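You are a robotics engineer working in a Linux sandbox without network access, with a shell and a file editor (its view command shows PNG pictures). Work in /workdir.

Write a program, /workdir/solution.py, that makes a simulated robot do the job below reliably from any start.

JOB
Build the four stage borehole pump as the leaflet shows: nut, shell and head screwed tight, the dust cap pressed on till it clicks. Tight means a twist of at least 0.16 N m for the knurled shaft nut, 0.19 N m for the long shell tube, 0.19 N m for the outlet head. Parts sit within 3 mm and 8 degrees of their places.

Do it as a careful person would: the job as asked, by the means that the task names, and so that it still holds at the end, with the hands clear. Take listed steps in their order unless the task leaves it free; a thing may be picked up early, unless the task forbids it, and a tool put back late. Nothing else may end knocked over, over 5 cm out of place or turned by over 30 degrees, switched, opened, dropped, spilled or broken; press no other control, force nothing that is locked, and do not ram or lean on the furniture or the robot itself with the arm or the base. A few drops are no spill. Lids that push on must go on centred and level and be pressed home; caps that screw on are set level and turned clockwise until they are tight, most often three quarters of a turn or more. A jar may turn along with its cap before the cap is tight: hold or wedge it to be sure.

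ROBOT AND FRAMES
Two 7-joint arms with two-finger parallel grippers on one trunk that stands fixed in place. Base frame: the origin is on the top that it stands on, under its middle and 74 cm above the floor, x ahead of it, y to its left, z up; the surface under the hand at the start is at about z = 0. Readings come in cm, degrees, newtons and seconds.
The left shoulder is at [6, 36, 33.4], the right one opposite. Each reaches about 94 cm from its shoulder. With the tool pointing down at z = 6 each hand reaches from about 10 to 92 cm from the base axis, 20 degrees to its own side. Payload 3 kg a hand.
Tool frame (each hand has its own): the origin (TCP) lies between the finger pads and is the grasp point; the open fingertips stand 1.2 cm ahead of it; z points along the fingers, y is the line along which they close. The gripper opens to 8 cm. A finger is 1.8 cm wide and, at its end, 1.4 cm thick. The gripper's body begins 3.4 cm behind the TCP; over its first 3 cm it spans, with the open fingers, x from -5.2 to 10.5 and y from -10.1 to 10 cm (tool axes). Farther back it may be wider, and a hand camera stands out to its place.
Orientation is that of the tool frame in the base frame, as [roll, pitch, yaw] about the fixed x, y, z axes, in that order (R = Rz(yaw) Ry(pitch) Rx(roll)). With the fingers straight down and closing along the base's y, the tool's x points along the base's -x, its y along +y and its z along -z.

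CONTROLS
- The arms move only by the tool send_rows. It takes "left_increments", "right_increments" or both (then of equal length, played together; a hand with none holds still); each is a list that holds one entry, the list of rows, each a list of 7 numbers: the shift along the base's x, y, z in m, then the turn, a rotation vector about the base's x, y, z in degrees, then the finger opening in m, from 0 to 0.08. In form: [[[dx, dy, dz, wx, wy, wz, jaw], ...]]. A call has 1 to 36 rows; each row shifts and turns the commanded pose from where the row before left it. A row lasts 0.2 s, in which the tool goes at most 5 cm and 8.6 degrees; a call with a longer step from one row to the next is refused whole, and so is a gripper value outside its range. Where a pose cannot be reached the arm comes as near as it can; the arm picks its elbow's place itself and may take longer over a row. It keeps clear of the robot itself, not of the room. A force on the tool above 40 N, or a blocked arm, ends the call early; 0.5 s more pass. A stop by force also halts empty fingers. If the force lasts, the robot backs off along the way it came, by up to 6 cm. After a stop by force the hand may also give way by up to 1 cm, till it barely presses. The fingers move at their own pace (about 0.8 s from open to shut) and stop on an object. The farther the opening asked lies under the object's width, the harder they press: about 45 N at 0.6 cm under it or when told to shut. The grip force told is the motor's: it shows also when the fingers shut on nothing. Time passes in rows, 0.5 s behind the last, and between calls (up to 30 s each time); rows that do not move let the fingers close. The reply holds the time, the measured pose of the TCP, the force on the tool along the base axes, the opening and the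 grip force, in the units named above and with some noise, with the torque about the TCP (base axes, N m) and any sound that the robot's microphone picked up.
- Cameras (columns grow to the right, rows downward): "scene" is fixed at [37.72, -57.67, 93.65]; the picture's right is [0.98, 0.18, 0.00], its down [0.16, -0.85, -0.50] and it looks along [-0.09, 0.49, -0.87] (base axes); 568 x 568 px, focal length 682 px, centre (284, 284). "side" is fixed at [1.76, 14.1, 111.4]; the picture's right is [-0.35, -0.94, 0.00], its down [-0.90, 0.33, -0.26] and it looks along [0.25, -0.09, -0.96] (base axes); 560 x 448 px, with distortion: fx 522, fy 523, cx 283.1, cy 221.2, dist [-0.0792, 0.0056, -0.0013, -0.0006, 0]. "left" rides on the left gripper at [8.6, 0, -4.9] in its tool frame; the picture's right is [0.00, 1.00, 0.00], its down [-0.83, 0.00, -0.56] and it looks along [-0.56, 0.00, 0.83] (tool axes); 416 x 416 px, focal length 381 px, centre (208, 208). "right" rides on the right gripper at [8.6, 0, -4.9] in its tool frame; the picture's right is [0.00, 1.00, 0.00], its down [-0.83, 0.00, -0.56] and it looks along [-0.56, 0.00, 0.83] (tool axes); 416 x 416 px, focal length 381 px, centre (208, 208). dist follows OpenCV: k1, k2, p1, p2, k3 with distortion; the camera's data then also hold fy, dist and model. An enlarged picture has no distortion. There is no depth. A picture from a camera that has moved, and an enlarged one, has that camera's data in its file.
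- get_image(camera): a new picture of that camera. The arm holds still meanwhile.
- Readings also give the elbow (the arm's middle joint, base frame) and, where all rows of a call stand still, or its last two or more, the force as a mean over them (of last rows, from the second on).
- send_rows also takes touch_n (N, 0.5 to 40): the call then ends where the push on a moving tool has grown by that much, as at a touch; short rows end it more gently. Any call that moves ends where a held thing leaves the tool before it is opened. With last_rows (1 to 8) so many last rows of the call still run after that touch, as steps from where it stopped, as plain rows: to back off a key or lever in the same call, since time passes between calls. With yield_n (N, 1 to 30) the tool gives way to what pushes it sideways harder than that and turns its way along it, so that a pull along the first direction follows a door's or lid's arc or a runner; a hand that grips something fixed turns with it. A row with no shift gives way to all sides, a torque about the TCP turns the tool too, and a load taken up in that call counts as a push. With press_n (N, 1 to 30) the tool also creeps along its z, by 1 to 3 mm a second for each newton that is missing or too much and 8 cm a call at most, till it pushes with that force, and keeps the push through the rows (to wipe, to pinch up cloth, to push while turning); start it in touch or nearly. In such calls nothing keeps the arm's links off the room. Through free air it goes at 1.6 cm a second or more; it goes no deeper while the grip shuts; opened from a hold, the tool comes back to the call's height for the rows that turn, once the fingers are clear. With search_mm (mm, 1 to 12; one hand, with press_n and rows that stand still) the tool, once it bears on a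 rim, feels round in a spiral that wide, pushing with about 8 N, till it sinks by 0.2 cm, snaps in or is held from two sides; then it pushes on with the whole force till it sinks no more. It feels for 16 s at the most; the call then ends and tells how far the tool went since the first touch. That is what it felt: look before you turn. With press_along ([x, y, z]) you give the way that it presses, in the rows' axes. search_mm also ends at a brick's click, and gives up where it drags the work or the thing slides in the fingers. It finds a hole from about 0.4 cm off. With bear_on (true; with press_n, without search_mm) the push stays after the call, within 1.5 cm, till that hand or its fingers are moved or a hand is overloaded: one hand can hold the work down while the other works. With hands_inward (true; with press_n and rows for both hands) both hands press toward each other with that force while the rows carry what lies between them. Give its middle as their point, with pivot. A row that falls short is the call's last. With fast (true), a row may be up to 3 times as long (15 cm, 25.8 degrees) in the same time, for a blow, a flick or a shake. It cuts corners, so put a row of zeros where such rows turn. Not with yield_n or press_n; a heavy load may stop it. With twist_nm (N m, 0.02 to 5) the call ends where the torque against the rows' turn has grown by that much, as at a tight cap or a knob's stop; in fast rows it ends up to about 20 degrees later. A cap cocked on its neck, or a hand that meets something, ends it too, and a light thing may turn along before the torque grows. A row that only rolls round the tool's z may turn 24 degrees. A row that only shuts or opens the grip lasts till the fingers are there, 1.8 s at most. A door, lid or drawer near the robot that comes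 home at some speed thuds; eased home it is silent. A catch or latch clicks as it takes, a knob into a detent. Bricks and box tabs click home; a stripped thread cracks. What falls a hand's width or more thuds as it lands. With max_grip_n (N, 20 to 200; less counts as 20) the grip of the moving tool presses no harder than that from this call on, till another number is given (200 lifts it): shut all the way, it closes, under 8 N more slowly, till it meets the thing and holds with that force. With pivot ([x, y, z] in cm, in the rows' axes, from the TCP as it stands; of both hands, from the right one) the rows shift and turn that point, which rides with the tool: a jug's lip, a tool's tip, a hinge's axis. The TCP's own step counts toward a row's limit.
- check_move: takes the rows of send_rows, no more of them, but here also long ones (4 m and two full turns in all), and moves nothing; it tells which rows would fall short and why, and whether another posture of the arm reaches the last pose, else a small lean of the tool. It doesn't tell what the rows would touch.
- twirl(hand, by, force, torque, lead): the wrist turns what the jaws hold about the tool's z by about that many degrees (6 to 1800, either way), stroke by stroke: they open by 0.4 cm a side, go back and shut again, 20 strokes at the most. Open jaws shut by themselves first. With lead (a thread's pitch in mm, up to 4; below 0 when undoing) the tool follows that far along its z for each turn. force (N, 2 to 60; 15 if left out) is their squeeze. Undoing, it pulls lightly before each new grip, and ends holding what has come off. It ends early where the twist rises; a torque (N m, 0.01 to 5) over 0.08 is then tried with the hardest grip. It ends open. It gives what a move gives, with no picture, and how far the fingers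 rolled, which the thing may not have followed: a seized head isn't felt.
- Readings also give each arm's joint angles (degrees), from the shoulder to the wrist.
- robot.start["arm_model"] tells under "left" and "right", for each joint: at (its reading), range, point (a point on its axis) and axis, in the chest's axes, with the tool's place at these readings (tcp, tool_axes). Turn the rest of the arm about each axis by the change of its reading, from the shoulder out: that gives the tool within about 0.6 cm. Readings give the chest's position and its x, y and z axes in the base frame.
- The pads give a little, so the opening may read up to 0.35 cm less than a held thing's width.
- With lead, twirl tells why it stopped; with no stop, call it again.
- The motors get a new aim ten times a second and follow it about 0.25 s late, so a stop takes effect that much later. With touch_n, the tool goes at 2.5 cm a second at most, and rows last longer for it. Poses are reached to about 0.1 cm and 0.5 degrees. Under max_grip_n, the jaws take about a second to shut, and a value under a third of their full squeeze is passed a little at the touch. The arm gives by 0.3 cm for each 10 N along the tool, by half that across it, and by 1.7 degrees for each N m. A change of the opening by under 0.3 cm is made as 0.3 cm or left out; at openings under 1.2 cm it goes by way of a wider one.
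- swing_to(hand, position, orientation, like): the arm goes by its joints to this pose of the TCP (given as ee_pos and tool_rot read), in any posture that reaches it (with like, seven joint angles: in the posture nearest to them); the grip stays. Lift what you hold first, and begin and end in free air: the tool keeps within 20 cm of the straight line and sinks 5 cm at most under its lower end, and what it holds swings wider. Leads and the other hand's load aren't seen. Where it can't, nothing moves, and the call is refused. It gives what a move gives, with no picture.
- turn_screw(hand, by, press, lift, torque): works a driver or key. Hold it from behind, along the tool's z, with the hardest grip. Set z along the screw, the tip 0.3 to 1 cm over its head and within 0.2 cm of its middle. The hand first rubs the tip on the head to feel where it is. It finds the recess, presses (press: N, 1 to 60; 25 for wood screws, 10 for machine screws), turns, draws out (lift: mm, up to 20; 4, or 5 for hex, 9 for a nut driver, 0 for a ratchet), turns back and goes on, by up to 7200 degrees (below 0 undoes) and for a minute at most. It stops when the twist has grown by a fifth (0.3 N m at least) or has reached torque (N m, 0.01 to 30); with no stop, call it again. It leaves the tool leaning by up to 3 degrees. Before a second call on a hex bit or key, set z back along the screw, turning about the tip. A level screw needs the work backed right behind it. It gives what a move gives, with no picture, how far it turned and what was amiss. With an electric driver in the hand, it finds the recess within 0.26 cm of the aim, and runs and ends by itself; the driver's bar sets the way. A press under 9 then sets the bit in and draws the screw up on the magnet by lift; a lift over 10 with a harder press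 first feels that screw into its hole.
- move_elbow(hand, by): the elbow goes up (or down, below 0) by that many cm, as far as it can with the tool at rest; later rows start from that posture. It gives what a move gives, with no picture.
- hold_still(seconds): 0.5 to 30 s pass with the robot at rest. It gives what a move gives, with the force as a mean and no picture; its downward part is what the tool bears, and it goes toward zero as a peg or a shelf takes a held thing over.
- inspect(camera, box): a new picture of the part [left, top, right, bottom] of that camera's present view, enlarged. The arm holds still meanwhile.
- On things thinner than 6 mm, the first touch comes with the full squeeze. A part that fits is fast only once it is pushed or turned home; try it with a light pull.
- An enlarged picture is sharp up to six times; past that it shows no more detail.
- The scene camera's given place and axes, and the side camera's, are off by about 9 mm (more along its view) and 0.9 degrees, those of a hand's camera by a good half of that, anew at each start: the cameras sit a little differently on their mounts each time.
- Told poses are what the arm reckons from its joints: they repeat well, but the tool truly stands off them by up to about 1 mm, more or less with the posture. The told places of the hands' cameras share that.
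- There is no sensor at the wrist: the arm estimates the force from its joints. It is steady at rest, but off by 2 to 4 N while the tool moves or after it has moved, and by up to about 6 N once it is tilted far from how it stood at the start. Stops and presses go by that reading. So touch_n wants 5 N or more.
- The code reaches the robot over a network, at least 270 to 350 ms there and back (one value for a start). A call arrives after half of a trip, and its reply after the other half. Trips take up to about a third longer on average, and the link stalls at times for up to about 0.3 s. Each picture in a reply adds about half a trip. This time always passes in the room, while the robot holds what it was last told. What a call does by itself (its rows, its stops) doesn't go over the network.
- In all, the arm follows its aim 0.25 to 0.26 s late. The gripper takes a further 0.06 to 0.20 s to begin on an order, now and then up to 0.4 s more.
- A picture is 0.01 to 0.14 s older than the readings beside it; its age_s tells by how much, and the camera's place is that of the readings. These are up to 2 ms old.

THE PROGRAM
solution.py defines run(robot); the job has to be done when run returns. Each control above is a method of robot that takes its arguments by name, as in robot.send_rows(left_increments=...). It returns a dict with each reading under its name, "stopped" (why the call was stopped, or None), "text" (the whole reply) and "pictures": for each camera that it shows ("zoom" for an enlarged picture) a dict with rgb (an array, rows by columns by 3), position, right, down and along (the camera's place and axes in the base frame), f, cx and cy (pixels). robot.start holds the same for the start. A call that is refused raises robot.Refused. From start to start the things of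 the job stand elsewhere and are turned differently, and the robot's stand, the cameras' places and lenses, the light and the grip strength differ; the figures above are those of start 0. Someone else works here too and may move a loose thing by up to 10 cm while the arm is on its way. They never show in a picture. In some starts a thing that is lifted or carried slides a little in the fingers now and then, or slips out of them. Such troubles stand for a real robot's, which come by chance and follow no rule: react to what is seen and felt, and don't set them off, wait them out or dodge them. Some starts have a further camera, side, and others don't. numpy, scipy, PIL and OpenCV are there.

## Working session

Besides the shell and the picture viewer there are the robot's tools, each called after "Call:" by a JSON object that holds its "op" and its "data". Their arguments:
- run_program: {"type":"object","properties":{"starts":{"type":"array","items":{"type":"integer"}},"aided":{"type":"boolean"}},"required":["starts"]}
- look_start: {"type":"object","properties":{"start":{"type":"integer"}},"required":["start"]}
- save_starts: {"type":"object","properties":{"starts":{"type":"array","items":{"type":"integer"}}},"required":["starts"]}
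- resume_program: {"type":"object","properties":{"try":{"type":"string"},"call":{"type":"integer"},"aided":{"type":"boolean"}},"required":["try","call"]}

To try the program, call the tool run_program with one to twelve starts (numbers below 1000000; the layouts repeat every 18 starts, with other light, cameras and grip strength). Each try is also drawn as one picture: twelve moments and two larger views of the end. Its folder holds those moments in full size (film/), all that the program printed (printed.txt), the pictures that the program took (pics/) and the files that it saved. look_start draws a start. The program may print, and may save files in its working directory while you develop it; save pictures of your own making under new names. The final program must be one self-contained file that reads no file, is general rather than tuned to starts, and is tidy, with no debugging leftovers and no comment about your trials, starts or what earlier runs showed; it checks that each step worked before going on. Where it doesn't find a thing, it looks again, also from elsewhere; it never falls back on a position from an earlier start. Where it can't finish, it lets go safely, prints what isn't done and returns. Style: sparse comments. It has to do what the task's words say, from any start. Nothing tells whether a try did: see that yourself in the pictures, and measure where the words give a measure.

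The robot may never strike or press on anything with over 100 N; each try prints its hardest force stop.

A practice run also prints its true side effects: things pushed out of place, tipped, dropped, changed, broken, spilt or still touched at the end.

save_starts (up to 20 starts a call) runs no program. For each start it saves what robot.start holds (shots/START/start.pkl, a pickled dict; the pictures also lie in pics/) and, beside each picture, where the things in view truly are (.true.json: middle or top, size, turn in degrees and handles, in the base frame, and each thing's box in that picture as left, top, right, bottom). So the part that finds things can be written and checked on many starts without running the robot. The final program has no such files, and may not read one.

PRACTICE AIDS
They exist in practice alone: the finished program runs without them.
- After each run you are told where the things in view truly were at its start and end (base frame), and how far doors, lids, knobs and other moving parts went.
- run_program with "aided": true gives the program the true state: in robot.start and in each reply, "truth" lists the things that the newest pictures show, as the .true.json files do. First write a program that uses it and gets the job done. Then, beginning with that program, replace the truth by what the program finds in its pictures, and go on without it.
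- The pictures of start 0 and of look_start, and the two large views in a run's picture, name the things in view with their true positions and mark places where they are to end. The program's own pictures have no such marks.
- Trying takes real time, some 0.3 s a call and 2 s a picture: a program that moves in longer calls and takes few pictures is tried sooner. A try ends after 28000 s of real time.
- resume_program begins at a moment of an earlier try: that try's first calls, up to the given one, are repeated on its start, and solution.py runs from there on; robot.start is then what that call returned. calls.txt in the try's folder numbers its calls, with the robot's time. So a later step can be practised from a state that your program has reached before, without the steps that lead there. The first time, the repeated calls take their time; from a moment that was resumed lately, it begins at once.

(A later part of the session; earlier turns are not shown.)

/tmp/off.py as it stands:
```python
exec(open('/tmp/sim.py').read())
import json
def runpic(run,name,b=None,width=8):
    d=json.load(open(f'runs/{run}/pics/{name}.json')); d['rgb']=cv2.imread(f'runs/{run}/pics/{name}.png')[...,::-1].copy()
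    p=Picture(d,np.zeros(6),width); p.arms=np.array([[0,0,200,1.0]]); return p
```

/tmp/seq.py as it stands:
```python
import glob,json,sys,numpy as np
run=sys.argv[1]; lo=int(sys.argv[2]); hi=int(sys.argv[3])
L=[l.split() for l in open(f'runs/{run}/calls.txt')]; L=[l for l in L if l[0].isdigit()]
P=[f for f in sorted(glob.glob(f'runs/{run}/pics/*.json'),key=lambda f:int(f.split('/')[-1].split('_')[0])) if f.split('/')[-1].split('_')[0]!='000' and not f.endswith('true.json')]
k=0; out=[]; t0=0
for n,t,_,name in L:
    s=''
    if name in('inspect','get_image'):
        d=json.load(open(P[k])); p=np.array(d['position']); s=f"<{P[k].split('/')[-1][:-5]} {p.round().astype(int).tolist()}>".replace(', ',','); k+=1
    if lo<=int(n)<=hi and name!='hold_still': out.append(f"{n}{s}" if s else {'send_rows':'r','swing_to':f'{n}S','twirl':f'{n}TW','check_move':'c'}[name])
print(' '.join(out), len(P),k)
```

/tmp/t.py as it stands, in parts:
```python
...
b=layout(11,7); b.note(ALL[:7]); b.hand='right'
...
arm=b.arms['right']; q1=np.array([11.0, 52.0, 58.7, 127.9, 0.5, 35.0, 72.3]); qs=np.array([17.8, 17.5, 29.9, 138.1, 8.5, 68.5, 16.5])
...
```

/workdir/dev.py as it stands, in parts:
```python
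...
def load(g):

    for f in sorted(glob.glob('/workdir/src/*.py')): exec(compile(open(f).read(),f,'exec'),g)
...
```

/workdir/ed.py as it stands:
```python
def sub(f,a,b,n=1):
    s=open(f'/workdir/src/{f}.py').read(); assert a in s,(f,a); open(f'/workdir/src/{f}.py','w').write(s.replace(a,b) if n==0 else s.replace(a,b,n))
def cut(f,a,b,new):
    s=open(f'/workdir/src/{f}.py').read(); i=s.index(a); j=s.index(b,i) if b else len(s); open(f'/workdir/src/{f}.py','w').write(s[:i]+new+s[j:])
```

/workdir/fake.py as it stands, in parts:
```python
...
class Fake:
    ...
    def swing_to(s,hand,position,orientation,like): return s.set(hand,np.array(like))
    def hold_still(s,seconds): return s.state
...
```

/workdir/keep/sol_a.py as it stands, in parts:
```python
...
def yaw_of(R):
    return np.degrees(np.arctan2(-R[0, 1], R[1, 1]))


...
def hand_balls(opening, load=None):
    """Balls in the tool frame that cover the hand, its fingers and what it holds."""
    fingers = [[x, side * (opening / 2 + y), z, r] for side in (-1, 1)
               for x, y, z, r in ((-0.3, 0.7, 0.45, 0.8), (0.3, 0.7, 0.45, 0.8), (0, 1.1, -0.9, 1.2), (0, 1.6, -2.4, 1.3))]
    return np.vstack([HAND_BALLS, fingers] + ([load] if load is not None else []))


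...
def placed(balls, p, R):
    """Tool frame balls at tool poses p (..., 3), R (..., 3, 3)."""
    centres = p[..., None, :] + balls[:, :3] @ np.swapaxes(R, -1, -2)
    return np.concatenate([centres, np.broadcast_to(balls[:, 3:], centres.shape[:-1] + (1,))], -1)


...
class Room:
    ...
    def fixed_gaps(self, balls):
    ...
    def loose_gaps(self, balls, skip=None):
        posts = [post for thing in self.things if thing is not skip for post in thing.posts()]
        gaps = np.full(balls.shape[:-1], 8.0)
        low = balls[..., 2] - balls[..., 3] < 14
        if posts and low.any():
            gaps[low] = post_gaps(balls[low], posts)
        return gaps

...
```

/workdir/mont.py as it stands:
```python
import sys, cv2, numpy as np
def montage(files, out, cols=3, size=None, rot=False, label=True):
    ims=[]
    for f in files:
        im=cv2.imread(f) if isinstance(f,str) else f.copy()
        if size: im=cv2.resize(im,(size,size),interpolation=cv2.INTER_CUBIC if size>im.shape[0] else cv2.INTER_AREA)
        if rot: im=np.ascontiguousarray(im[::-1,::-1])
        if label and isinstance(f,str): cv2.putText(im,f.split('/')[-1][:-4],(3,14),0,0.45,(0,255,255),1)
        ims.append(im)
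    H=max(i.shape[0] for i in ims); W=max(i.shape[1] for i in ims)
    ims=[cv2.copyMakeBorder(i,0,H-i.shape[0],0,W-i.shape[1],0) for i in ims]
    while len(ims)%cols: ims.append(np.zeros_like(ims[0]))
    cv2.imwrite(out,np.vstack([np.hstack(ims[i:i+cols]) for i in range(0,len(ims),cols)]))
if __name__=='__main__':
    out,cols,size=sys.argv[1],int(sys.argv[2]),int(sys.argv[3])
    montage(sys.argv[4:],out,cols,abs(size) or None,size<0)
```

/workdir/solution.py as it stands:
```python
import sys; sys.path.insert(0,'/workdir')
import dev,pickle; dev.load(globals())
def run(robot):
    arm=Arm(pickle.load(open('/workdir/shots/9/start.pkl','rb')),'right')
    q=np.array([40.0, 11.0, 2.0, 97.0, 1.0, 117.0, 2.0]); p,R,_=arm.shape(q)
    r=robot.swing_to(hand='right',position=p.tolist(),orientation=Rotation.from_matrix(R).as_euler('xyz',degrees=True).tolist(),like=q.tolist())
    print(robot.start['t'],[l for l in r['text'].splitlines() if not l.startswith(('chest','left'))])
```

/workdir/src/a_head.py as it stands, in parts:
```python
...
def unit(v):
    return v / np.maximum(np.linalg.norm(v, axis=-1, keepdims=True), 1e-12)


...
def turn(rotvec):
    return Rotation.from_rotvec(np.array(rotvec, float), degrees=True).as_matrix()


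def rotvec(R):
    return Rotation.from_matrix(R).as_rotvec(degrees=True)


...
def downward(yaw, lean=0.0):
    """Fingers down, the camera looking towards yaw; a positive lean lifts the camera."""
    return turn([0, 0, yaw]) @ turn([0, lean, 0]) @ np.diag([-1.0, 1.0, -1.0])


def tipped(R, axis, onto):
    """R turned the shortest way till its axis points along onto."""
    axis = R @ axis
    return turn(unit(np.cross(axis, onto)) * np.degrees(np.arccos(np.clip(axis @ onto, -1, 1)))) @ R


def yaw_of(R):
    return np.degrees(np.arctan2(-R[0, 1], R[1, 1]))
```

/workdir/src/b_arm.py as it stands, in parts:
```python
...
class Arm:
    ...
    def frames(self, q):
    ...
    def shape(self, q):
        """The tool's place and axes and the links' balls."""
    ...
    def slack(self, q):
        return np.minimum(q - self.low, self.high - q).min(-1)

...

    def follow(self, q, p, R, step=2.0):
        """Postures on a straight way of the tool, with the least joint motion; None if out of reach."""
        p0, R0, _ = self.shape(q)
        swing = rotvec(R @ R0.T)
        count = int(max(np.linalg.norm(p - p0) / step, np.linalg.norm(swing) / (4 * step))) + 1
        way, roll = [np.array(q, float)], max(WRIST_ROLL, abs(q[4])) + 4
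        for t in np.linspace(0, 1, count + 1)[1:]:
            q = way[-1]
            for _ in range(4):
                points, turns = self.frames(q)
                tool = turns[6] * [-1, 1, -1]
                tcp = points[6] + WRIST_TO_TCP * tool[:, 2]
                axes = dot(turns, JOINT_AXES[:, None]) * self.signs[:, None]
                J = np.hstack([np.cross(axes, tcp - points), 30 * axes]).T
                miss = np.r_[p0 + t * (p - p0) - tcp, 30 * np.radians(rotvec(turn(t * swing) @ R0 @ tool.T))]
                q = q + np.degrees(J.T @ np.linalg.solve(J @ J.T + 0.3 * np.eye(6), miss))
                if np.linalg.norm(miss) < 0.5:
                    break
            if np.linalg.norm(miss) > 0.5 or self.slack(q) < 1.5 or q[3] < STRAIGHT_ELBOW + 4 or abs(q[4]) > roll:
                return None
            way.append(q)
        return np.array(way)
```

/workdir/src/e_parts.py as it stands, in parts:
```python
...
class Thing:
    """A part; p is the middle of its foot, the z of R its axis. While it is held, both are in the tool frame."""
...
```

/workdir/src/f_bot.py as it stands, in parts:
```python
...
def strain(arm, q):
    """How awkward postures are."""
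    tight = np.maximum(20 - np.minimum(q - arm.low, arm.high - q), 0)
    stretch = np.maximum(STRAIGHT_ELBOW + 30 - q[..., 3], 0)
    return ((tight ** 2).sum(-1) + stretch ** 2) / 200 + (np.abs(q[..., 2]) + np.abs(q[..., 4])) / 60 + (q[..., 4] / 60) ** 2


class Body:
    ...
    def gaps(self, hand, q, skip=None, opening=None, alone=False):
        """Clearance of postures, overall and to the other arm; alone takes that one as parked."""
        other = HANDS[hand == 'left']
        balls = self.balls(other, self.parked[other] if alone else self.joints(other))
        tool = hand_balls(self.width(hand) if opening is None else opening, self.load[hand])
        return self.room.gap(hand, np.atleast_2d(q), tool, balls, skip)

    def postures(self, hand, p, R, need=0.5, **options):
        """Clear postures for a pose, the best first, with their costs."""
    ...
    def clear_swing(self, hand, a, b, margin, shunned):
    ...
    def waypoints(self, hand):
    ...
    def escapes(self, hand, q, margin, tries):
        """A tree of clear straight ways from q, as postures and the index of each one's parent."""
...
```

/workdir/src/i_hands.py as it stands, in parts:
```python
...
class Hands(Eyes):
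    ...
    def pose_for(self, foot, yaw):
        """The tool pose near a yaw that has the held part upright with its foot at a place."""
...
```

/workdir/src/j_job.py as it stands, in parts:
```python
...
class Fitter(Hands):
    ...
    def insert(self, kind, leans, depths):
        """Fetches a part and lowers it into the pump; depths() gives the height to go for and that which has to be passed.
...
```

Call:
{"op": "resume_program", "data": {"try": "046_start209", "call": 302}}

```text
start 209: the program ran to its end; ended at 616 s after 1 calls; force stops 0; side effects: bp bowl is still touched; picture: runs/053_start209/film.png
truly, at the start (base frame, cm): strainer sleeve middle [12.1, 0.9, 1.4], turned -6.0 degrees; stage bowl middle [8.0, 16.7, 0.8], turned -70.0 degrees; stage impeller middle [19.4, -25.8, 0.9], turned 95.0 degrees; diffuser plate middle [44.2, 27.1, 0.5], turned -165.0 degrees; stage bowl middle [21.6, 10.3, 0.8], turned -24.0 degrees; stage impeller middle [23.0, -11.6, 0.9], turned 46.0 degrees; diffuser plate middle [36.1, 33.8, 0.5], turned 50.0 degrees; stage bowl middle [18.0, 21.7, 0.8], turned 94.0 degrees; stage impeller middle [29.0, -19.3, 0.9], turned 37.0 degrees; diffuser plate middle [9.4, -16.2, 0.5], turned 173.0 degrees; stage bowl middle [34.6, 12.7, 0.8], turned 43.0 degrees; stage impeller middle [49.1, 13.7, 0.9], turned 167.0 degrees; diffuser plate middle [32.8, -42.4, 0.5], turned 13.0 degrees; top bearing middle [48.2, 3.5, 0.7], turned -63.0 degrees; check valve middle [55.3, -33.9, 2.1], turned -29.0 degrees; knurled shaft nut middle [25.0, -0.4, 0.6], turned 93.0 degrees
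truly, at the end (base frame, cm): strainer sleeve middle [38.5, -6.0, 4.4], turned 22.0 degrees; stage bowl middle [38.8, -6.1, 36.9], turned -19.0 degrees; stage impeller middle [19.4, -25.8, 0.9], turned 95.0 degrees; diffuser plate middle [38.5, -6.0, 10.9], turned 145.0 degrees; stage bowl middle [21.6, 10.3, 0.8], turned -24.0 degrees; stage impeller middle [23.0, -11.6, 0.9], turned 46.0 degrees; diffuser plate middle [36.1, 33.8, 0.5], turned 50.0 degrees; stage bowl middle [38.5, -6.0, 9.8], turned 84.0 degrees; stage impeller middle [38.5, -6.0, 10.4], turned 31.0 degrees; diffuser plate middle [9.4, -16.2, 0.5], turned 173.0 degrees; stage bowl middle [38.5, -6.0, 7.6], turned -7.0 degrees; diffuser plate middle [38.5, -6.0, 8.7], turned 63.0 degrees; top bearing middle [48.2, 3.5, 0.7], turned -63.0 degrees; check valve middle [55.3, -33.9, 2.1], turned -29.0 degrees; knurled shaft nut middle [25.0, -0.4, 0.6], turned 93.0 degrees; long shell tube middle [37.0, 7.3, 2.7], turned 104.0 degrees
612.8 ['t: 615.8', 'right_ee_pos: [39.04, -5.84, 37.94]', 'right_tool_rot: [179.9, -45.2, -139.9]', 'right_contact_force: [-3.2, -0.4, 0.3]', 'right_wrist_torque: [-0.03, -0.32, 0.01]', 'right_grip_width: 4.8', 'right_finger_force: 35.7', 'right_joint angles: [38.6, 11.1, 3.4, 97.0, 1.0, 117.1, 2.2]', 'right_elbow: [16.71, -26.81, 62.81]']
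```

```bash
cd /workdir && cp keep/sol_a.py solution.py; grep -B3 -A2 -E 'swing_to . dq (1[5-9]|[2-9][0-9])' runs/044_*/my/log.txt | cut -c6-190 | head -40; grep -h 'REFUSED' runs/04*/my/log.txt | cut -c1-330 | head -8
```

```text
044_start82/my/log.txt-  [134] 273.7 send_rows r n3 d[-5.17, -4.4, 0.19] w[3.7, -6.5, 20.2] j2.8  -> [33.33, -0.4, 22.2] [-179.9, 8.0, -140.1] F[-0.5, -0.6, -2.2] Tz0.06 w2.78 0.0
044_start82/my/log.txt-  [135] 275.0 hold_still r  {'seconds': 0.5} -> [33.38, -0.37, 22.2] [-179.9, 7.8, -140.3] F[-0.6, -0.3, -2.1] Tz0.04 w2.78 0.0
044_start82/my/log.txt-  [136] inspect right impeller
044_start82/my/log.txt:  [137] 278.5 swing_to r dq 15  -> [32.73, 7.45, 22.29] [179.9, 7.7, 149.8] F[0.4, 0.2, -1.7] Tz0.0 w2.78 0.0
044_start82/my/log.txt-  [138] 279.9 hold_still r  {'seconds': 0.5} -> [32.74, 7.43, 22.29] [179.9, 7.7, 149.8] F[0.3, 0.1, -1.8] Tz-0.01 w2.78 0.0
044_start82/my/log.txt-  [139] inspect right impeller

044_start82/my/log.txt-sunk impeller goal 14.8 at 14.83 False
044_start82/my/log.txt-  [421] 800.8 send_rows l n1 d[0.0, 0.0, 0.0] w[0.0, 0.0, 0.0] j2.8  -> [38.48, 3.9, 16.99] [-180.0, 19.8, -22.8] F[0.0, 0.3, 1.5] Tz0.02 w2.78 0.0
044_start82/my/log.txt-  [422] 802.0 send_rows l n2 d[0.0, 0.0, 5.37] w[0.0, 0.0, 0.0] j2.8  -> [38.54, 4.0, 22.46] [-180.0, 19.7, -22.8] F[-0.3, 0.9, 0.1] Tz0.04 w2.78 0.1
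044_start82/my/log.txt:  [423] 804.1 swing_to l dq 21  -> [40.79, 3.11, 23.98] [-179.8, 7.9, -19.9] F[-1.0, 0.9, -1.3] Tz-0.01 w2.78 0.0
044_start82/my/log.txt-  [424] 805.4 hold_still l  {'seconds': 0.5} -> [40.78, 3.11, 23.97] [-179.8, 7.9, -19.9] F[-1.0, 0.7, -1.3] Tz0.0 w2.78 0.1
044_start82/my/log.txt-  [425] inspect left impeller

044_start84/my/log.txt-   tight [ 0.01 -0.01 -0.01 -0.03  0.   -0.  ] 0.03 loose [ -1.16  -0.01   0.92   0.09 -31.26   4.53] 0.62
044_start84/my/log.txt-in hand tube [ -1.16  -0.01   0.92   0.09 -31.26   4.53] 0.62
044_start84/my/log.txt-  [720] 1722.2 send_rows l n3 d[-0.55, 6.93, 3.02] w[0.1, -0.0, 0.0] j0.0  -> [38.54, -23.29, 12.74] [179.8, -34.9, -39.7] F[-0.1, 0.3, -1.3] Tz0.14 w5.33 28.1
044_start84/my/log.txt:  [721] 1724.0 swing_to l dq 73  -> [42.03, -18.04, 14.2] [179.6, -31.0, -24.3] F[0.3, 1.4, 0.0] Tz0.04 w0.0 10.1
044_start84/my/log.txt-      >> stopped (left hand): the held thing left the tool; the commanded pose is now the measured one
044_start84/my/log.txt-amiss: slipped out

044_start84/my/log.txt-  [834] 2100.7 send_rows r n3 d[-2.16, -0.7, 1.46] w[3.8, -6.7, -19.5] j5.7  -> [36.31, 8.27, 29.53] [179.9, 8.0, -160.3] F[-0.5, -2.1, -0.8] Tz0.28 w5.7 0.1
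044_start84/my/log.txt-  [835] 2102.1 hold_still r  {'seconds': 0.5} -> [36.34, 8.27, 29.52] [179.9, 7.9, -160.1] F[-0.1, -2.5, -0.6] Tz0.3 w5.7 0.1
044_start84/my/log.txt-  [836] inspect right head
044_start84/my/log.txt:  [837] 2105.6 swing_to r dq 17  -> [38.44, 8.08, 29.73] [-180.0, 0.0, -90.2] F[-1.9, -1.7, -1.1] Tz0.12 w5.7 0.1
044_start84/my/log.txt-  [838] 2107.0 hold_still r  {'seconds': 0.5} -> [38.44, 8.09, 29.74] [-180.0, 0.0, -90.2] F[-1.7, -1.5, -1.1] Tz0.14 w5.7 0.1
044_start84/my/log.txt-  [839] inspect right head

044_start85/my/log.txt-  [575] get_image left tube
044_start85/my/log.txt-   tight [ 0.05  0.   -0.02  0.01 -0.    0.43] 0.04 loose [ -0.07   0.01   0.01  -0.33 -27.05   0.  ] 0.68
044_start85/my/log.txt-in hand tube [ -0.07   0.01   0.01  -0.33 -27.05   0.  ] 0.68
044_start85/my/log.txt:  [576] 1260.3 swing_to l dq 18  -> [42.04, 26.93, 17.01] [-179.5, 28.1, -19.7] F[1.1, 0.6, -3.8] Tz0.15 w5.34 34.3
044_start85/my/log.txt-  [577] 1261.8 send_rows l n3 d[-4.0, -6.93, 0.0] w[0.0, 0.0, 0.0] j0.0  -> [37.98, 19.99, 17.0] [-179.5, 28.0, -19.6] F[0.6, -1.0, -4.9] Tz0.1 w5.34 34.9
044_start85/my/log.txt-  [578] 1263.1 hold_still l  {'seconds': 0.5} -> [38.02, 20.04, 17.0] [-179.5, 28.1, -19.6] F[0.9, -0.8, -5.0] Tz0.11 w5.34 34.6
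  REFUSED swing_to it found no way there; nothing moved {'position': [39.4, -22.5, 15.0], 'orientation': [180.0, 0.0, -88.0], 'like': [22.0, -10.7, 0.0, 163.4, 0.0, 27.4, -70.0]} [-33.5, 18.6, 88.3, 159.0, 135.6, -27.4, -24.7]
  REFUSED swing_to it found no way there; nothing moved {'position': [39.4, -22.5, 26.0], 'orientation': [180.0, 0.0, -88.0], 'like': [22.0, -27.8, 0.0, 158.1, 0.0, 49.7, -70.0]} [-33.5, 18.6, 88.3, 159.0, 135.6, -27.4, -24.7]
  REFUSED swing_to it found no way there; nothing moved {'position': [54.2, -16.5, 26.0], 'orientation': [180.0, -0.0, -88.0], 'like': [22.0, 0.3, 0.0, 129.5, 0.0, 50.2, -70.0]} [-54.7, 20.0, 90.4, 160.0, 132.8, -28.1, -41.0]
  REFUSED swing_to it found no way there; nothing moved {'position': [42.0, -36.0, 15.0], 'orientation': [-180.0, 0.0, -110.0], 'like': [0.0, -10.7, 0.0, 163.4, 0.0, 27.4, -70.0]} [-12.4, 25.7, 75.9, 153.5, 128.8, -25.9, -24.9]
  REFUSED swing_to it found no way there; nothing moved {'position': [27.2, 11.5, 26.0], 'orientation': [-180.0, 0.0, -44.0], 'like': [66.0, 0.3, 0.0, 129.5, -0.0, 50.2, -70.0]} [8.2, 28.8, 68.8, 146.3, 127.5, -28.8, -12.5]
  REFUSED swing_to it found no way there; nothing moved {'position': [42.0, -36.0, 15.0], 'orientation': [180.0, -0.0, 180.0], 'like': [-6.4, -10.8, 7.0, 163.4, 2.9, 27.4, -2.0]} [-4.5, 17.2, 83.8, 160.2, 135.3, -19.0, -13.0]
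  REFUSED swing_to it found no way there; nothing moved {'position': [34.2, -14.4, 26.5], 'orientation': [180.0, -0.0, -20.0], 'like': [33.4, -29.4, 4.1, 158.4, 2.6, 50.9, -124.6]} [-8.4, 25.4, 54.6, 159.3, 122.5, -26.4, -11.6]
  REFUSED swing_to it found no way there; nothing moved {'position': [39.4, -22.5, 15.0], 'orientation': [-180.0, -0.0, -158.0], 'like': [15.6, -10.8, 7.0, 163.4, 2.9, 27.4, -2.0]} [5.8, 28.9, 56.7, 155.3, 125.7, -28.6, 0.5]
```

```bash
cd /workdir && cat >> /tmp/t.py <<'EOF'
print('---')
b.room.things+=[Thing('impeller',[19.4,-25.8,0]),Thing('bearing',[48.2,3.5,0]),Thing('head',[34.8,-28.3,0]),Thing('diffuser',[9.4,-16.2,0])]
d=qs-q1; out=[]
for yaw in range(0,360,20):
    p,R=b.pose_for(b.base['right']+20.2*UP,yaw); Q,c=b.postures('right',p,R,0.2)
    for g in Q[:6:2]:
        for i,n in enumerate(b.escapes('right',g,2.0,0)[0]):
            f=(n-q1)@d/(d@d); out.append((np.abs(n-q1-f*d).max().round(),yaw,i,f.round(2),n.round().tolist(),arm.shape(n)[0].round().tolist()))
for n in b.waypoints('right'):
    f=(n-q1)@d/(d@d); out.append((np.abs(n-q1-f*d).max().round(),-1,0,f.round(2),n.round().tolist(),arm.shape(n)[0].round().tolist()))
for o in sorted(out)[:5]: print(o)
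EOF
python3 /tmp/t.py | sed -n '/---/,$p'
```

```text
---
(np.float64(11.0), 40, 8, np.float64(1.43), [21.0, -5.0, 19.0, 138.0, 1.0, 91.0, -1.0], [30.0, -16.0, 24.0])
(np.float64(12.0), 40, 8, np.float64(1.48), [30.0, -5.0, 10.0, 138.0, 0.0, 91.0, -1.0], [30.0, -16.0, 24.0])
(np.float64(13.0), 40, 9, np.float64(1.55), [30.0, -10.0, 10.0, 134.0, 1.0, 100.0, -2.0], [30.0, -16.0, 30.0])
(np.float64(14.0), 20, 9, np.float64(1.38), [20.0, -6.0, 14.0, 140.0, 10.0, 90.0, 9.0], [29.0, -16.0, 24.0])
(np.float64(15.0), 20, 8, np.float64(1.29), [21.0, 4.0, 15.0, 126.0, 10.0, 93.0, 13.0], [34.0, -11.0, 25.0])
```

```bash
cd /workdir && cat >> /tmp/t.py <<'EOF'
print('+++')
for o in sorted(out)[:5]:
    q=q1+np.linspace(0,1,21)[:,None]*(np.array(o[4])-q1); print(o[4],b.gaps('right',q)[0].round(1)[8:], b.clear_swing('right',q1,np.array(o[4]),2,[]))
EOF
python3 /tmp/t.py | sed -n '/+++/,$p'
```

```text
+++
[21.0, -5.0, 19.0, 138.0, 1.0, 91.0, -1.0] [4.9 3.7 2.5 1.9 1.8 2.1 2.5 1.6 1.6 2.5 4.1 5.1 4.7] False
[30.0, -5.0, 10.0, 138.0, 0.0, 91.0, -1.0] [3.9 3.5 2.1 1.4 1.7 1.8 2.2 1.4 1.4 2.4 4.  5.1 4.7] False
[30.0, -10.0, 10.0, 134.0, 1.0, 100.0, -2.0] [4.9 3.7 2.3 1.9 2.8 2.9 2.2 2.8 4.3 5.7 5.3 5.  4.7] False
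[20.0, -6.0, 14.0, 140.0, 10.0, 90.0, 9.0] [4.3 2.7 1.7 1.4 0.6 0.5 1.  0.9 1.7 3.1 4.9 6.  5.7] False
[21.0, 4.0, 15.0, 126.0, 10.0, 93.0, 13.0] [ 3.7  3.   1.7  0.5 -0.1  0.3  0.4  0.4  0.1  1.3  3.   4.7  6.1] False
```

```bash
cd /workdir && cat runs/044_*/my/log.txt | grep -o 'swing_to . dq [0-9]*' | awk '{print $4}' | sort -n | uniq -c | awk '{printf "%s:%s ",$2,$1}'; cat > solution.py <<'EOF'
import sys; sys.path.insert(0,'/workdir')
import dev,pickle; dev.load(globals())
def run(robot):
    np.set_printoptions(precision=0,suppress=True,linewidth=170)
    st=pickle.load(open('/workdir/shots/9/start.pkl','rb')); arm=Arm(st,'right'); rng=np.random.default_rng(0); t=robot.start['t']; out=[]
    q0=np.array(robot.start['right_joint angles'])
    def go(q):
        nonlocal t,q0
        p,R,_=arm.shape(q)
        try: r=robot.swing_to(hand='right',position=p.tolist(),orientation=Rotation.from_matrix(R).as_euler('xyz',degrees=True).tolist(),like=q.tolist())
        except robot.Refused: return
        f=np.array(r['right_joint angles']); t1=r['t']; g=np.array(robot.hold_still(seconds=1)['right_joint angles'])
        out.append((q0,q,f,g,t1-t)); t=t1+1.3; q0=g
    go(np.array([40.0, 11.0, 2.0, 97.0, 1.0, 117.0, 2.0]))
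    for i in range(70):
        Q=arm.postures(np.array([rng.uniform(26,42),rng.uniform(-40,-5),rng.uniform(36,46)]),downward(rng.uniform(-90,120),rng.choice([0,20,45])),2.0)
        if len(Q): Q=Q[np.argsort(strain(arm,Q))]; go(Q[rng.integers(min(len(Q),14))])
    pickle.dump(out,open('swings.pk','wb'))
    for a,q,f,g,dt in sorted(out,key=lambda o:-np.abs(o[1]-o[2]).max())[:14]: print(a,q,f-q,g-f,round(dt,1))
    print(len(out))
EOF
```

```text
0:254 1:349 2:217 3:124 4:73 5:50 6:33 7:23 8:20 9:7 10:10 11:5 12:7 13:8 14:3 15:1 17:1 18:1 21:1 73:1 
```

Call:
{"op": "resume_program", "data": {"try": "046_start209", "call": 302}}

```text
start 209: the program ran to its end; ended at 964 s after 142 calls; force stops 0; side effects: bp bowl is still touched; picture: runs/054_start209/film.png
truly, at the start (base frame, cm): strainer sleeve middle [12.1, 0.9, 1.4], turned -6.0 degrees; stage bowl middle [8.0, 16.7, 0.8], turned -70.0 degrees; stage impeller middle [19.4, -25.8, 0.9], turned 95.0 degrees; diffuser plate middle [44.2, 27.1, 0.5], turned -165.0 degrees; stage bowl middle [21.6, 10.3, 0.8], turned -24.0 degrees; stage impeller middle [23.0, -11.6, 0.9], turned 46.0 degrees; diffuser plate middle [36.1, 33.8, 0.5], turned 50.0 degrees; stage bowl middle [18.0, 21.7, 0.8], turned 94.0 degrees; stage impeller middle [29.0, -19.3, 0.9], turned 37.0 degrees; diffuser plate middle [9.4, -16.2, 0.5], turned 173.0 degrees; stage bowl middle [34.6, 12.7, 0.8], turned 43.0 degrees; stage impeller middle [49.1, 13.7, 0.9], turned 167.0 degrees; diffuser plate middle [32.8, -42.4, 0.5], turned 13.0 degrees; top bearing middle [48.2, 3.5, 0.7], turned -63.0 degrees; check valve middle [55.3, -33.9, 2.1], turned -29.0 degrees; knurled shaft nut middle [25.0, -0.4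, 0.6], turned 93.0 degrees
truly, at the end (base frame, cm): strainer sleeve middle [38.5, -6.0, 4.4], turned 22.0 degrees; stage bowl middle [27.0, -31.3, 40.2], turned -55.0 degrees; stage impeller middle [19.4, -25.8, 0.9], turned 95.0 degrees; diffuser plate middle [38.5, -6.0, 10.9], turned 145.0 degrees; stage bowl middle [21.6, 10.3, 0.8], turned -24.0 degrees; stage impeller middle [23.0, -11.6, 0.9], turned 46.0 degrees; diffuser plate middle [36.1, 33.8, 0.5], turned 50.0 degrees; stage bowl middle [38.5, -6.0, 9.8], turned 84.0 degrees; stage impeller middle [38.5, -6.0, 10.4], turned 31.0 degrees; diffuser plate middle [9.4, -16.2, 0.5], turned 173.0 degrees; stage bowl middle [38.5, -6.0, 7.6], turned -7.0 degrees; diffuser plate middle [38.5, -6.0, 8.7], turned 63.0 degrees; top bearing middle [48.2, 3.5, 0.7], turned -63.0 degrees; check valve middle [55.3, -33.9, 2.1], turned -29.0 degrees; knurled shaft nut middle [25.0, -0.4, 0.6], turned 93.0 degrees; long shell tube middle [37.0, 7.3, 2.7], turned 104.0 degrees
[ 18. -50. -17. 145.   4.  95.  57.] [100. -22. -53. 125.  -6.  85.  38.] [-5.  2.  4. -0.  2. -0. -2.] [-0.  0.  0.  0.  0.  0.  0.] 3.8
[  5. -37.  -8. 142.  15.  77.  79.] [103. -56. -66. 129.  -5.  79.  94.] [-3.  5.  1.  0.  4. -0. -4.] [0. 0. 0. 0. 0. 0. 0.] 4.4
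[ 25. -48. -12. 154. -10.  73. 106.] [ 76. -25. -41. 120. -11.  99.  16.] [-5.  2.  3.  0.  2. -0. -2.] [0. 0. 0. 0. 0. 0. 0.] 3.8
[ 13. -69.  -7. 154.  -6.  94. -36.] [126.  13. -82.  97.   3. 126. -14.] [-3. -3.  4. -0. -1. -0.  2.] [0. 0. 0. 0. 0. 0. 0.] 5.0
[-25. -38.  24. 133.   8. 102. -20.] [ 97. -15. -52. 114.  16. 111.  40.] [-4.  1.  3. -0.  1.  0. -1.] [ 0.  0.  0.  0.  0.  0. -0.] 4.9
[ 35. -42. -30. 140.   0.  80.  84.] [ 57. -65. -51. 141.  -1.  80. 102.] [-3.  4.  2.  0.  4. -0. -4.] [-0.  0.  0.  0. -0.  0.  0.] 2.2
[ 28. -32.  19. 134.  -8.  84. -65.] [ 66. -54. -44. 143.  11.  78.  92.] [-3.  3.  2. -0.  3.  1. -3.] [-0.  0.  0.  0.  0.  0. -0.] 5.3
[ 16. -37.  -2. 136. -21.  84. -80.] [ -23.  -69.   42.  152.   -5.   77. -104.] [ 3.  3. -2. -0. -3.  0.  3.] [ 0.  0. -0. -0. -0.  0.  0.] 2.8
[ 62. -51. -42. 143.  14.  79.  89.] [ 57. -15. -55. 111.  -5. 122.  10.] [-3.  1.  3.  0.  0. -0. -1.] [ 0. -0.  0.  0.  0. -0.  0.] 3.5
[ 11. -28.  25. 138.  12.  68. -29.] [-17. -32.  51. 128.   5.  74. -88.] [ 3.  2. -2.  0. -2. -0.  2.] [ 0.  0. -0.  0.  0.  0.  0.] 3.2
[ 17. -20.  25. 122.   3. 120.  -8.] [ 34. -54. -19. 146.  -4. 103.  32.] [-3.  0.  2.  0.  1. -0. -2.] [ 0.  0.  0. -0.  0.  0. -0.] 2.9
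[-12. -20.  12. 126.  18. 116.  18.] [ 38. -43. -32. 140.  -1.  81.  86.] [-3.  1.  2.  0.  2. -0. -2.] [-0.  0.  0.  0.  0.  0. -0.] 3.3
[ 34. -20.  -8. 121.  -3. 124.  -1.] [ 79. -55. -43. 157.  10.  53. 104.] [-2.  1.  1. -0.  2.  0. -2.] [-0.  0.  0.  0.  0.  0.  0.] 4.0
[ 16. -36.   6. 136.   4.  79. -99.] [ 39. -46. -15. 140.  -1. 102.  28.] [-2.  1.  2. -0.  1.  0. -1.] [ 0.  0. -0.  0. -0.  0. -0.] 4.6
71
```

```bash
cd /workdir && cat > solution.py <<'EOF'
import sys; sys.path.insert(0,'/workdir')
import dev,pickle; dev.load(globals())
def run(robot):
    np.set_printoptions(precision=0,suppress=True,linewidth=170)
    st=pickle.load(open('/workdir/shots/9/start.pkl','rb')); arm=Arm(st,'right'); t=robot.start['t']
    q0=np.array(robot.start['right_joint angles'])
    def go(q,show=True):
        nonlocal t
        q=np.array(q,float); p,R,_=arm.shape(q)
        try: r=robot.swing_to(hand='right',position=p.tolist(),orientation=Rotation.from_matrix(R).as_euler('xyz',degrees=True).tolist(),like=q.tolist())
        except robot.Refused as e: print(e); return
        if show or r['stopped']: print(q,np.array(r['right_joint angles']),r['right_ee_pos'],round(r['t']-t,1),r['stopped'])
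        t=r['t']; return r['stopped']
    for g in ([30,-10,10,134,1,100,-2],[21,-5,19,138,1,91,-1],[30,-5,10,138,0,91,-1],[45,-5,-5,138,0,91,-1],[5,-6,35,138,3,91,-2]):
        if go(g): break
        go([40,11,2,97,1,117,2],False); go(q0,False)
EOF
```

```text
(no output)
```

Call:
{"op": "resume_program", "data": {"try": "046_start209", "call": 302}}

```text
start 209: the program ran to its end; ended at 615 s after 1 calls; force stops 1, the hardest at 40 N; side effects: bp bowl is still touched; picture: runs/055_start209/film.png
truly, at the start (base frame, cm): strainer sleeve middle [12.1, 0.9, 1.4], turned -6.0 degrees; stage bowl middle [8.0, 16.7, 0.8], turned -70.0 degrees; stage impeller middle [19.4, -25.8, 0.9], turned 95.0 degrees; diffuser plate middle [44.2, 27.1, 0.5], turned -165.0 degrees; stage bowl middle [21.6, 10.3, 0.8], turned -24.0 degrees; stage impeller middle [23.0, -11.6, 0.9], turned 46.0 degrees; diffuser plate middle [36.1, 33.8, 0.5], turned 50.0 degrees; stage bowl middle [18.0, 21.7, 0.8], turned 94.0 degrees; stage impeller middle [29.0, -19.3, 0.9], turned 37.0 degrees; diffuser plate middle [9.4, -16.2, 0.5], turned 173.0 degrees; stage bowl middle [34.6, 12.7, 0.8], turned 43.0 degrees; stage impeller middle [49.1, 13.7, 0.9], turned 167.0 degrees; diffuser plate middle [32.8, -42.4, 0.5], turned 13.0 degrees; top bearing middle [48.2, 3.5, 0.7], turned -63.0 degrees; check valve middle [55.3, -33.9, 2.1], turned -29.0 degrees; knurled shaft nut middle [25.0, -0.4, 0.6], turned 93.0 degrees
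truly, at the end (base frame, cm): strainer sleeve middle [38.5, -6.0, 4.4], turned 22.0 degrees; stage bowl middle [25.4, -1.7, 9.8], turned -35.0 degrees; stage impeller middle [19.4, -25.8, 0.9], turned 95.0 degrees; diffuser plate middle [38.5, -6.0, 10.9], turned 145.0 degrees; stage bowl middle [21.6, 10.3, 0.8], turned -24.0 degrees; stage impeller middle [23.0, -11.6, 0.9], turned 46.0 degrees; diffuser plate middle [36.1, 33.8, 0.5], turned 50.0 degrees; stage bowl middle [38.5, -6.0, 9.8], turned 84.0 degrees; stage impeller middle [38.5, -6.0, 10.4], turned 31.0 degrees; diffuser plate middle [9.4, -16.2, 0.5], turned 173.0 degrees; stage bowl middle [38.5, -6.0, 7.6], turned -7.0 degrees; diffuser plate middle [38.5, -6.0, 8.7], turned 63.0 degrees; top bearing middle [48.2, 3.5, 0.7], turned -63.0 degrees; check valve middle [55.3, -33.9, 2.1], turned -29.0 degrees; knurled shaft nut middle [25.0, -0.4, 0.6], turned 93.0 degrees; long shell tube middle [37.0, 7.3, 2.7], turned 104.0 degrees
[ 30. -10.  10. 134.   1. 100.  -2.] [ 15.  25.  36. 129.   6.  70.  25.] [25.78, -1.56, 10.9] 2.3 stopped (right hand): the force on the tool passed its limit at 40 N (the readings are from after the stop); the commanded pose is now the measured one
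```

```bash
cd /workdir && cp keep/sol_a.py solution.py; sed -i '/^for f in (0,.25/,$d' /tmp/t.py && cat >> /tmp/t.py <<'EOF'
g=np.array([30,-10,10,134,1,100,-2.]); qs=np.array([15,25,36,129,6,70,25.])
def rep(q,f):
    p,R,l=arm.shape(q); hb=placed(hand_balls(4.8,b.load['right']),p,R); g=b.room.fixed_gaps(hb); gl=b.room.fixed_gaps(l); lo=b.room.loose_gaps(hb)
    print(f,p.round(1),R[:,2].round(2),round(yaw_of(R)),'hand',g.argmin(),g.min().round(1),'link',gl.argmin(),gl.min().round(1),'loose',lo.argmin(),lo.min().round(1))
rep(qs,'stop')
for f in np.arange(.3,.9,.05): rep(q1+f*(g-q1),round(f,2))
EOF
python3 /tmp/t.py; ls runs/055_start209/film
```

```text
stop [26.3 -1.8 10.7] [-0.63 -0.28 -0.72] 24 hand 14 -0.4 link 25 3.7 loose 16 5.5
0.3 [20.6  5.   7. ] [-0.56 -0.21 -0.8 ] 13 hand 1 7.9 link 21 9.5 loose 29 3.5
0.35 [22.   3.3  7.7] [-0.54 -0.26 -0.8 ] 16 hand 1 6.5 link 21 9.4 loose 24 4.6
0.4 [23.4  1.6  8.6] [-0.52 -0.3  -0.8 ] 19 hand 14 4.9 link 25 8.7 loose 32 5.5
0.45 [24.7 -0.   9.8] [-0.51 -0.33 -0.8 ] 22 hand 14 3.7 link 25 7.4 loose 16 6.0
0.5 [25.9 -1.6 11.2] [-0.49 -0.36 -0.79] 24 hand 1 2.3 link 25 6.3 loose 16 6.9
0.55 [27.  -3.2 12.7] [-0.48 -0.39 -0.78] 27 hand 1 1.9 link 25 5.6 loose 16 8.0
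0.6 [27.9 -4.7 14.4] [-0.48 -0.41 -0.77] 29 hand 3 2.8 link 25 5.4 loose 0 8.0
0.65 [28.7 -6.2 16.2] [-0.48 -0.43 -0.77] 31 hand 16 2.9 link 25 5.8 loose 0 8.0
0.7 [29.3 -7.6 18.1] [-0.48 -0.45 -0.76] 33 hand 16 2.2 link 25 6.6 loose 0 8.0
0.75 [29.8 -9.  20. ] [-0.48 -0.46 -0.75] 34 hand 16 2.8 link 25 7.9 loose 0 8.0
0.8 [ 30.1 -10.4  22. ] [-0.48 -0.46 -0.74] 36 hand 16 4.3 link 25 9.5 loose 0 8.0
0.85 [ 30.2 -11.8  24.1] [-0.49 -0.46 -0.74] 37 hand 16 6.2 link 25 11.4 loose 0 8.0
0.9 [ 30.2 -13.2  26.1] [-0.5  -0.46 -0.73] 38 hand 16 8.3 link 25 13.3 loose 0 8.0
00_611s.png
01_611s.png
02_611s.png
03_611s.png
04_611s.png
05_611s.png
06_615s.png
07_615s.png
08_615s.png
09_615s.png
10_615s.png
11_615s.png
```

View /workdir/runs/055_start209/film.png

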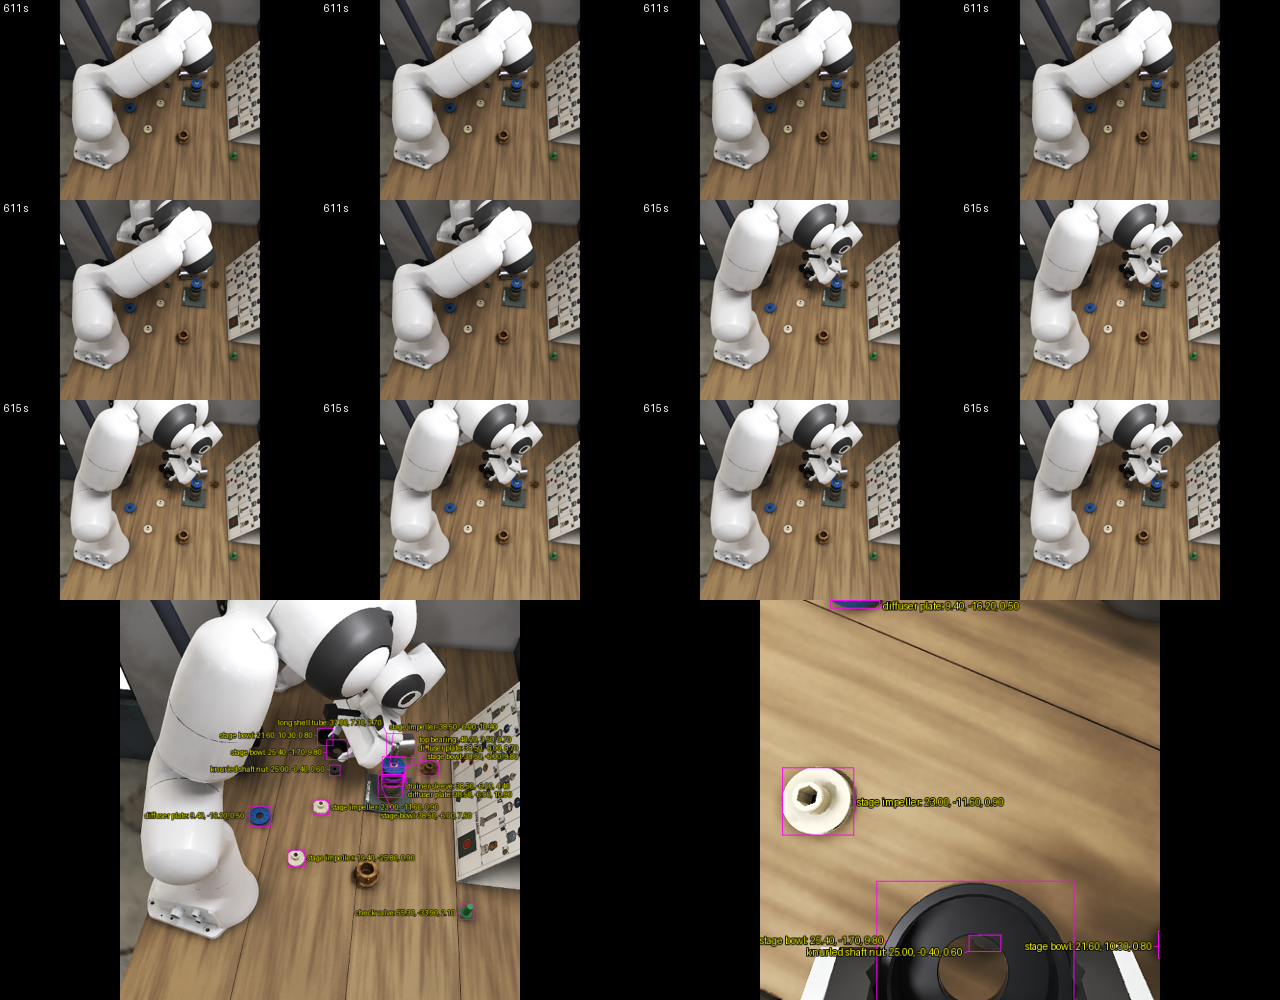

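```bash
cd /workdir && cat > /tmp/e.py <<'EOF'
from ed import *
cut('a_head','def tipped(','def yaw_of','''def tipped(R, axis, onto):
    """R turned the shortest way till its axis points along onto."""
    axis = dot(R, axis[..., None, :])
    return turn(unit(np.cross(axis, onto)) * np.degrees(np.arccos(np.clip(dot(axis, onto), -1, 1)))[..., None]) @ R


''')
cut('b_arm','    def follow(','        return np.array(way)','''    def nudged(self, q, p, R):
        """Postures moved with the least joint motion towards tool poses, and by how much they missed these before."""
        points, turns = self.frames(q)
        tool = turns[..., 6, :, :] * [-1, 1, -1]
        tcp = points[..., 6, :] + WRIST_TO_TCP * tool[..., 2]
        axes = dot(turns, JOINT_AXES[:, None]) * self.signs[:, None]
        J = np.concatenate([np.cross(axes, tcp[..., None, :] - points), 30 * axes], -1)
        miss = np.concatenate([p - tcp, 30 * np.radians(rotvec(R @ np.swapaxes(tool, -1, -2)))], -1)
        step = J @ np.linalg.solve(np.swapaxes(J, -1, -2) @ J + 0.3 * np.eye(6), miss[..., None])
        return q + np.degrees(step[..., 0]), np.linalg.norm(miss, axis=-1)

    def levelled(self, q):
        """A run of postures with the tool's tilt passing evenly from the first to the last, as a swing may keep it."""
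        p, R, _ = self.shape(q)
        R = tipped(R, unit(np.linspace(R[0, 2], R[-1, 2], len(q))), UP)
        for _ in range(3):
            q, _ = self.nudged(q, p, R)
        return q

    def follow(self, q, p, R, step=2.0):
        """Postures on a straight way of the tool, with the least joint motion; None if out of reach."""
        p0, R0, _ = self.shape(q)
        swing = rotvec(R @ R0.T)
        count = int(max(np.linalg.norm(p - p0) / step, np.linalg.norm(swing) / (4 * step))) + 1
        way, roll = [np.array(q, float)], max(WRIST_ROLL, abs(q[4])) + 4
        for t in np.linspace(0, 1, count + 1)[1:]:
            q = way[-1]
            for _ in range(4):
                q, miss = self.nudged(q, p0 + t * (p - p0), turn(t * swing) @ R0)
                if miss < 0.5:
                    break
            if miss > 0.5 or self.slack(q) < 1.5 or q[3] < STRAIGHT_ELBOW + 4 or abs(q[4]) > roll:
                return None
            way.append(q)
''')
EOF
python3 - < /tmp/e.py; sed -i '/^rep(qs/,$d' /tmp/t.py; cat >> /tmp/t.py <<'EOF'
rep(qs,'stop')
Q=arm.levelled(np.linspace(q1,g,21))
for i in range(8,14): rep(Q[i],i/20); print('    ',Q[i].round())
EOF
python3 /tmp/t.py;  python3 /tmp/seq.py 046_start202 560 800 | sed 's/_zoom//g; s/_right/R/g; s/_left/L/g'
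```

```text
stop [26.3 -1.8 10.7] [-0.63 -0.28 -0.72] 24 hand 14 -0.4 link 25 3.7 loose 16 5.5
0.4 [23.4  1.6  8.6] [-0.66 -0.23 -0.71] 20 hand 14 2.7 link 22 6.7 loose 16 4.8
     [ 14.  31.  41. 128.   6.  65.  33.]
0.45 [24.7 -0.   9.8] [-0.65 -0.27 -0.71] 22 hand 14 1.0 link 25 5.4 loose 16 5.1
     [ 15.  28.  38. 128.   6.  68.  29.]
0.5 [25.9 -1.6 11.2] [-0.64 -0.29 -0.71] 25 hand 14 0.1 link 25 4.2 loose 16 5.9
     [ 16.  24.  35. 129.   7.  71.  25.]
0.55 [27.  -3.2 12.7] [-0.63 -0.32 -0.71] 27 hand 1 0.1 link 25 3.6 loose 16 7.2
     [ 18.  21.  33. 129.   7.  74.  21.]
0.6 [27.9 -4.7 14.4] [-0.61 -0.34 -0.71] 29 hand 3 0.8 link 25 3.6 loose 0 8.0
     [ 19.  17.  30. 130.   7.  77.  17.]
0.65 [28.7 -6.2 16.2] [-0.6  -0.36 -0.71] 31 hand 2 2.3 link 25 4.3 loose 0 8.0
     [ 20.  14.  27. 130.   6.  80.  14.]
r r r r r 565S 567<624 [52,10,31]> 568S 570<627 [53,-10,31]> r 572S r 575<632 [42,-9,16]> r 578<635 [44,-4,22]> 579S r 582<639 [45,-19,22]> r 585<642L [36,-16,46]> r 588<645 [39,-21,22]> 589S 591<648 [40,-7,22]> r r 595<653 [37,-14,16]> c r r r r r r r r 605S r 608<666L [47,2,29]> r r r r r r r r 617TW r r 620TW r r r r r r r r r r 631S 633<692 [44,9,33]> 634S 636<695 [31,8,33]> r 638S r 641<700 [25,-16,14]> c r r r r r r r r 652<711L [25,-16,14]> r 654S 655S 657<717L [52,28,11]> r r r r r 663S 665<725 [46,35,17]> c r r r r r r r r 675S r 678<738L [45,5,34]> r r r r r 685<745 [44,9,34]> 686S 688<748 [31,8,34]> 689S r 691S 692S r 695<755 [40,23,15]> c r r r r r r r r r 706S r 709<770R [47,-4,32]> r r r r r r r r r r r r r 724<785 [47,-8,37]> 725S 727<788 [49,5,37]> r r r r r r 735<796R [45,5,32]> 736S r 739<800R [46,-21,12]> r r r r 744S r 746S r 749<811 [46,-25,15]> c r r r r r r 757S 759<821L [47,-4,32]> r r r r r r r r r r r r 773<835 [50,-1,36]> 774S 776<838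 [42,10,36]> 777S 110 110
```

```bash
cd /workdir && python3 - <<'EOF'
import cv2,numpy as np
from mont import montage
ims=[]
for n in ('755_zoom','770_right','785_zoom','788_zoom','796_right','821_left','835_zoom','838_zoom'):
    a=cv2.imread(f'runs/046_start202/pics/{n}.png'); a=cv2.resize(a,(416,416)); cv2.putText(a,n,(4,16),0,.6,(0,255,255),2); ims.append(a)
montage(ims,'v/a.png',4,350)
EOF
sed -n '709,723p;759,772p' runs/046_start202/calls.txt | awk '{printf "%s:%.1f ",$1,$2-t; t=$2}'
```

```text
709:1624.9 710:1.9 711:1.1 712:1.0 713:1.1 714:2.6 715:2.5 716:2.4 717:2.5 718:2.1 719:1.0 720:1.3 721:1.2 722:1.7 723:1.4 759:72.3 760:1.9 761:2.5 762:1.0 763:1.8 764:1.0 765:5.1 766:2.5 767:2.4 768:2.5 769:1.6 770:1.3 771:1.9 772:1.3 
```

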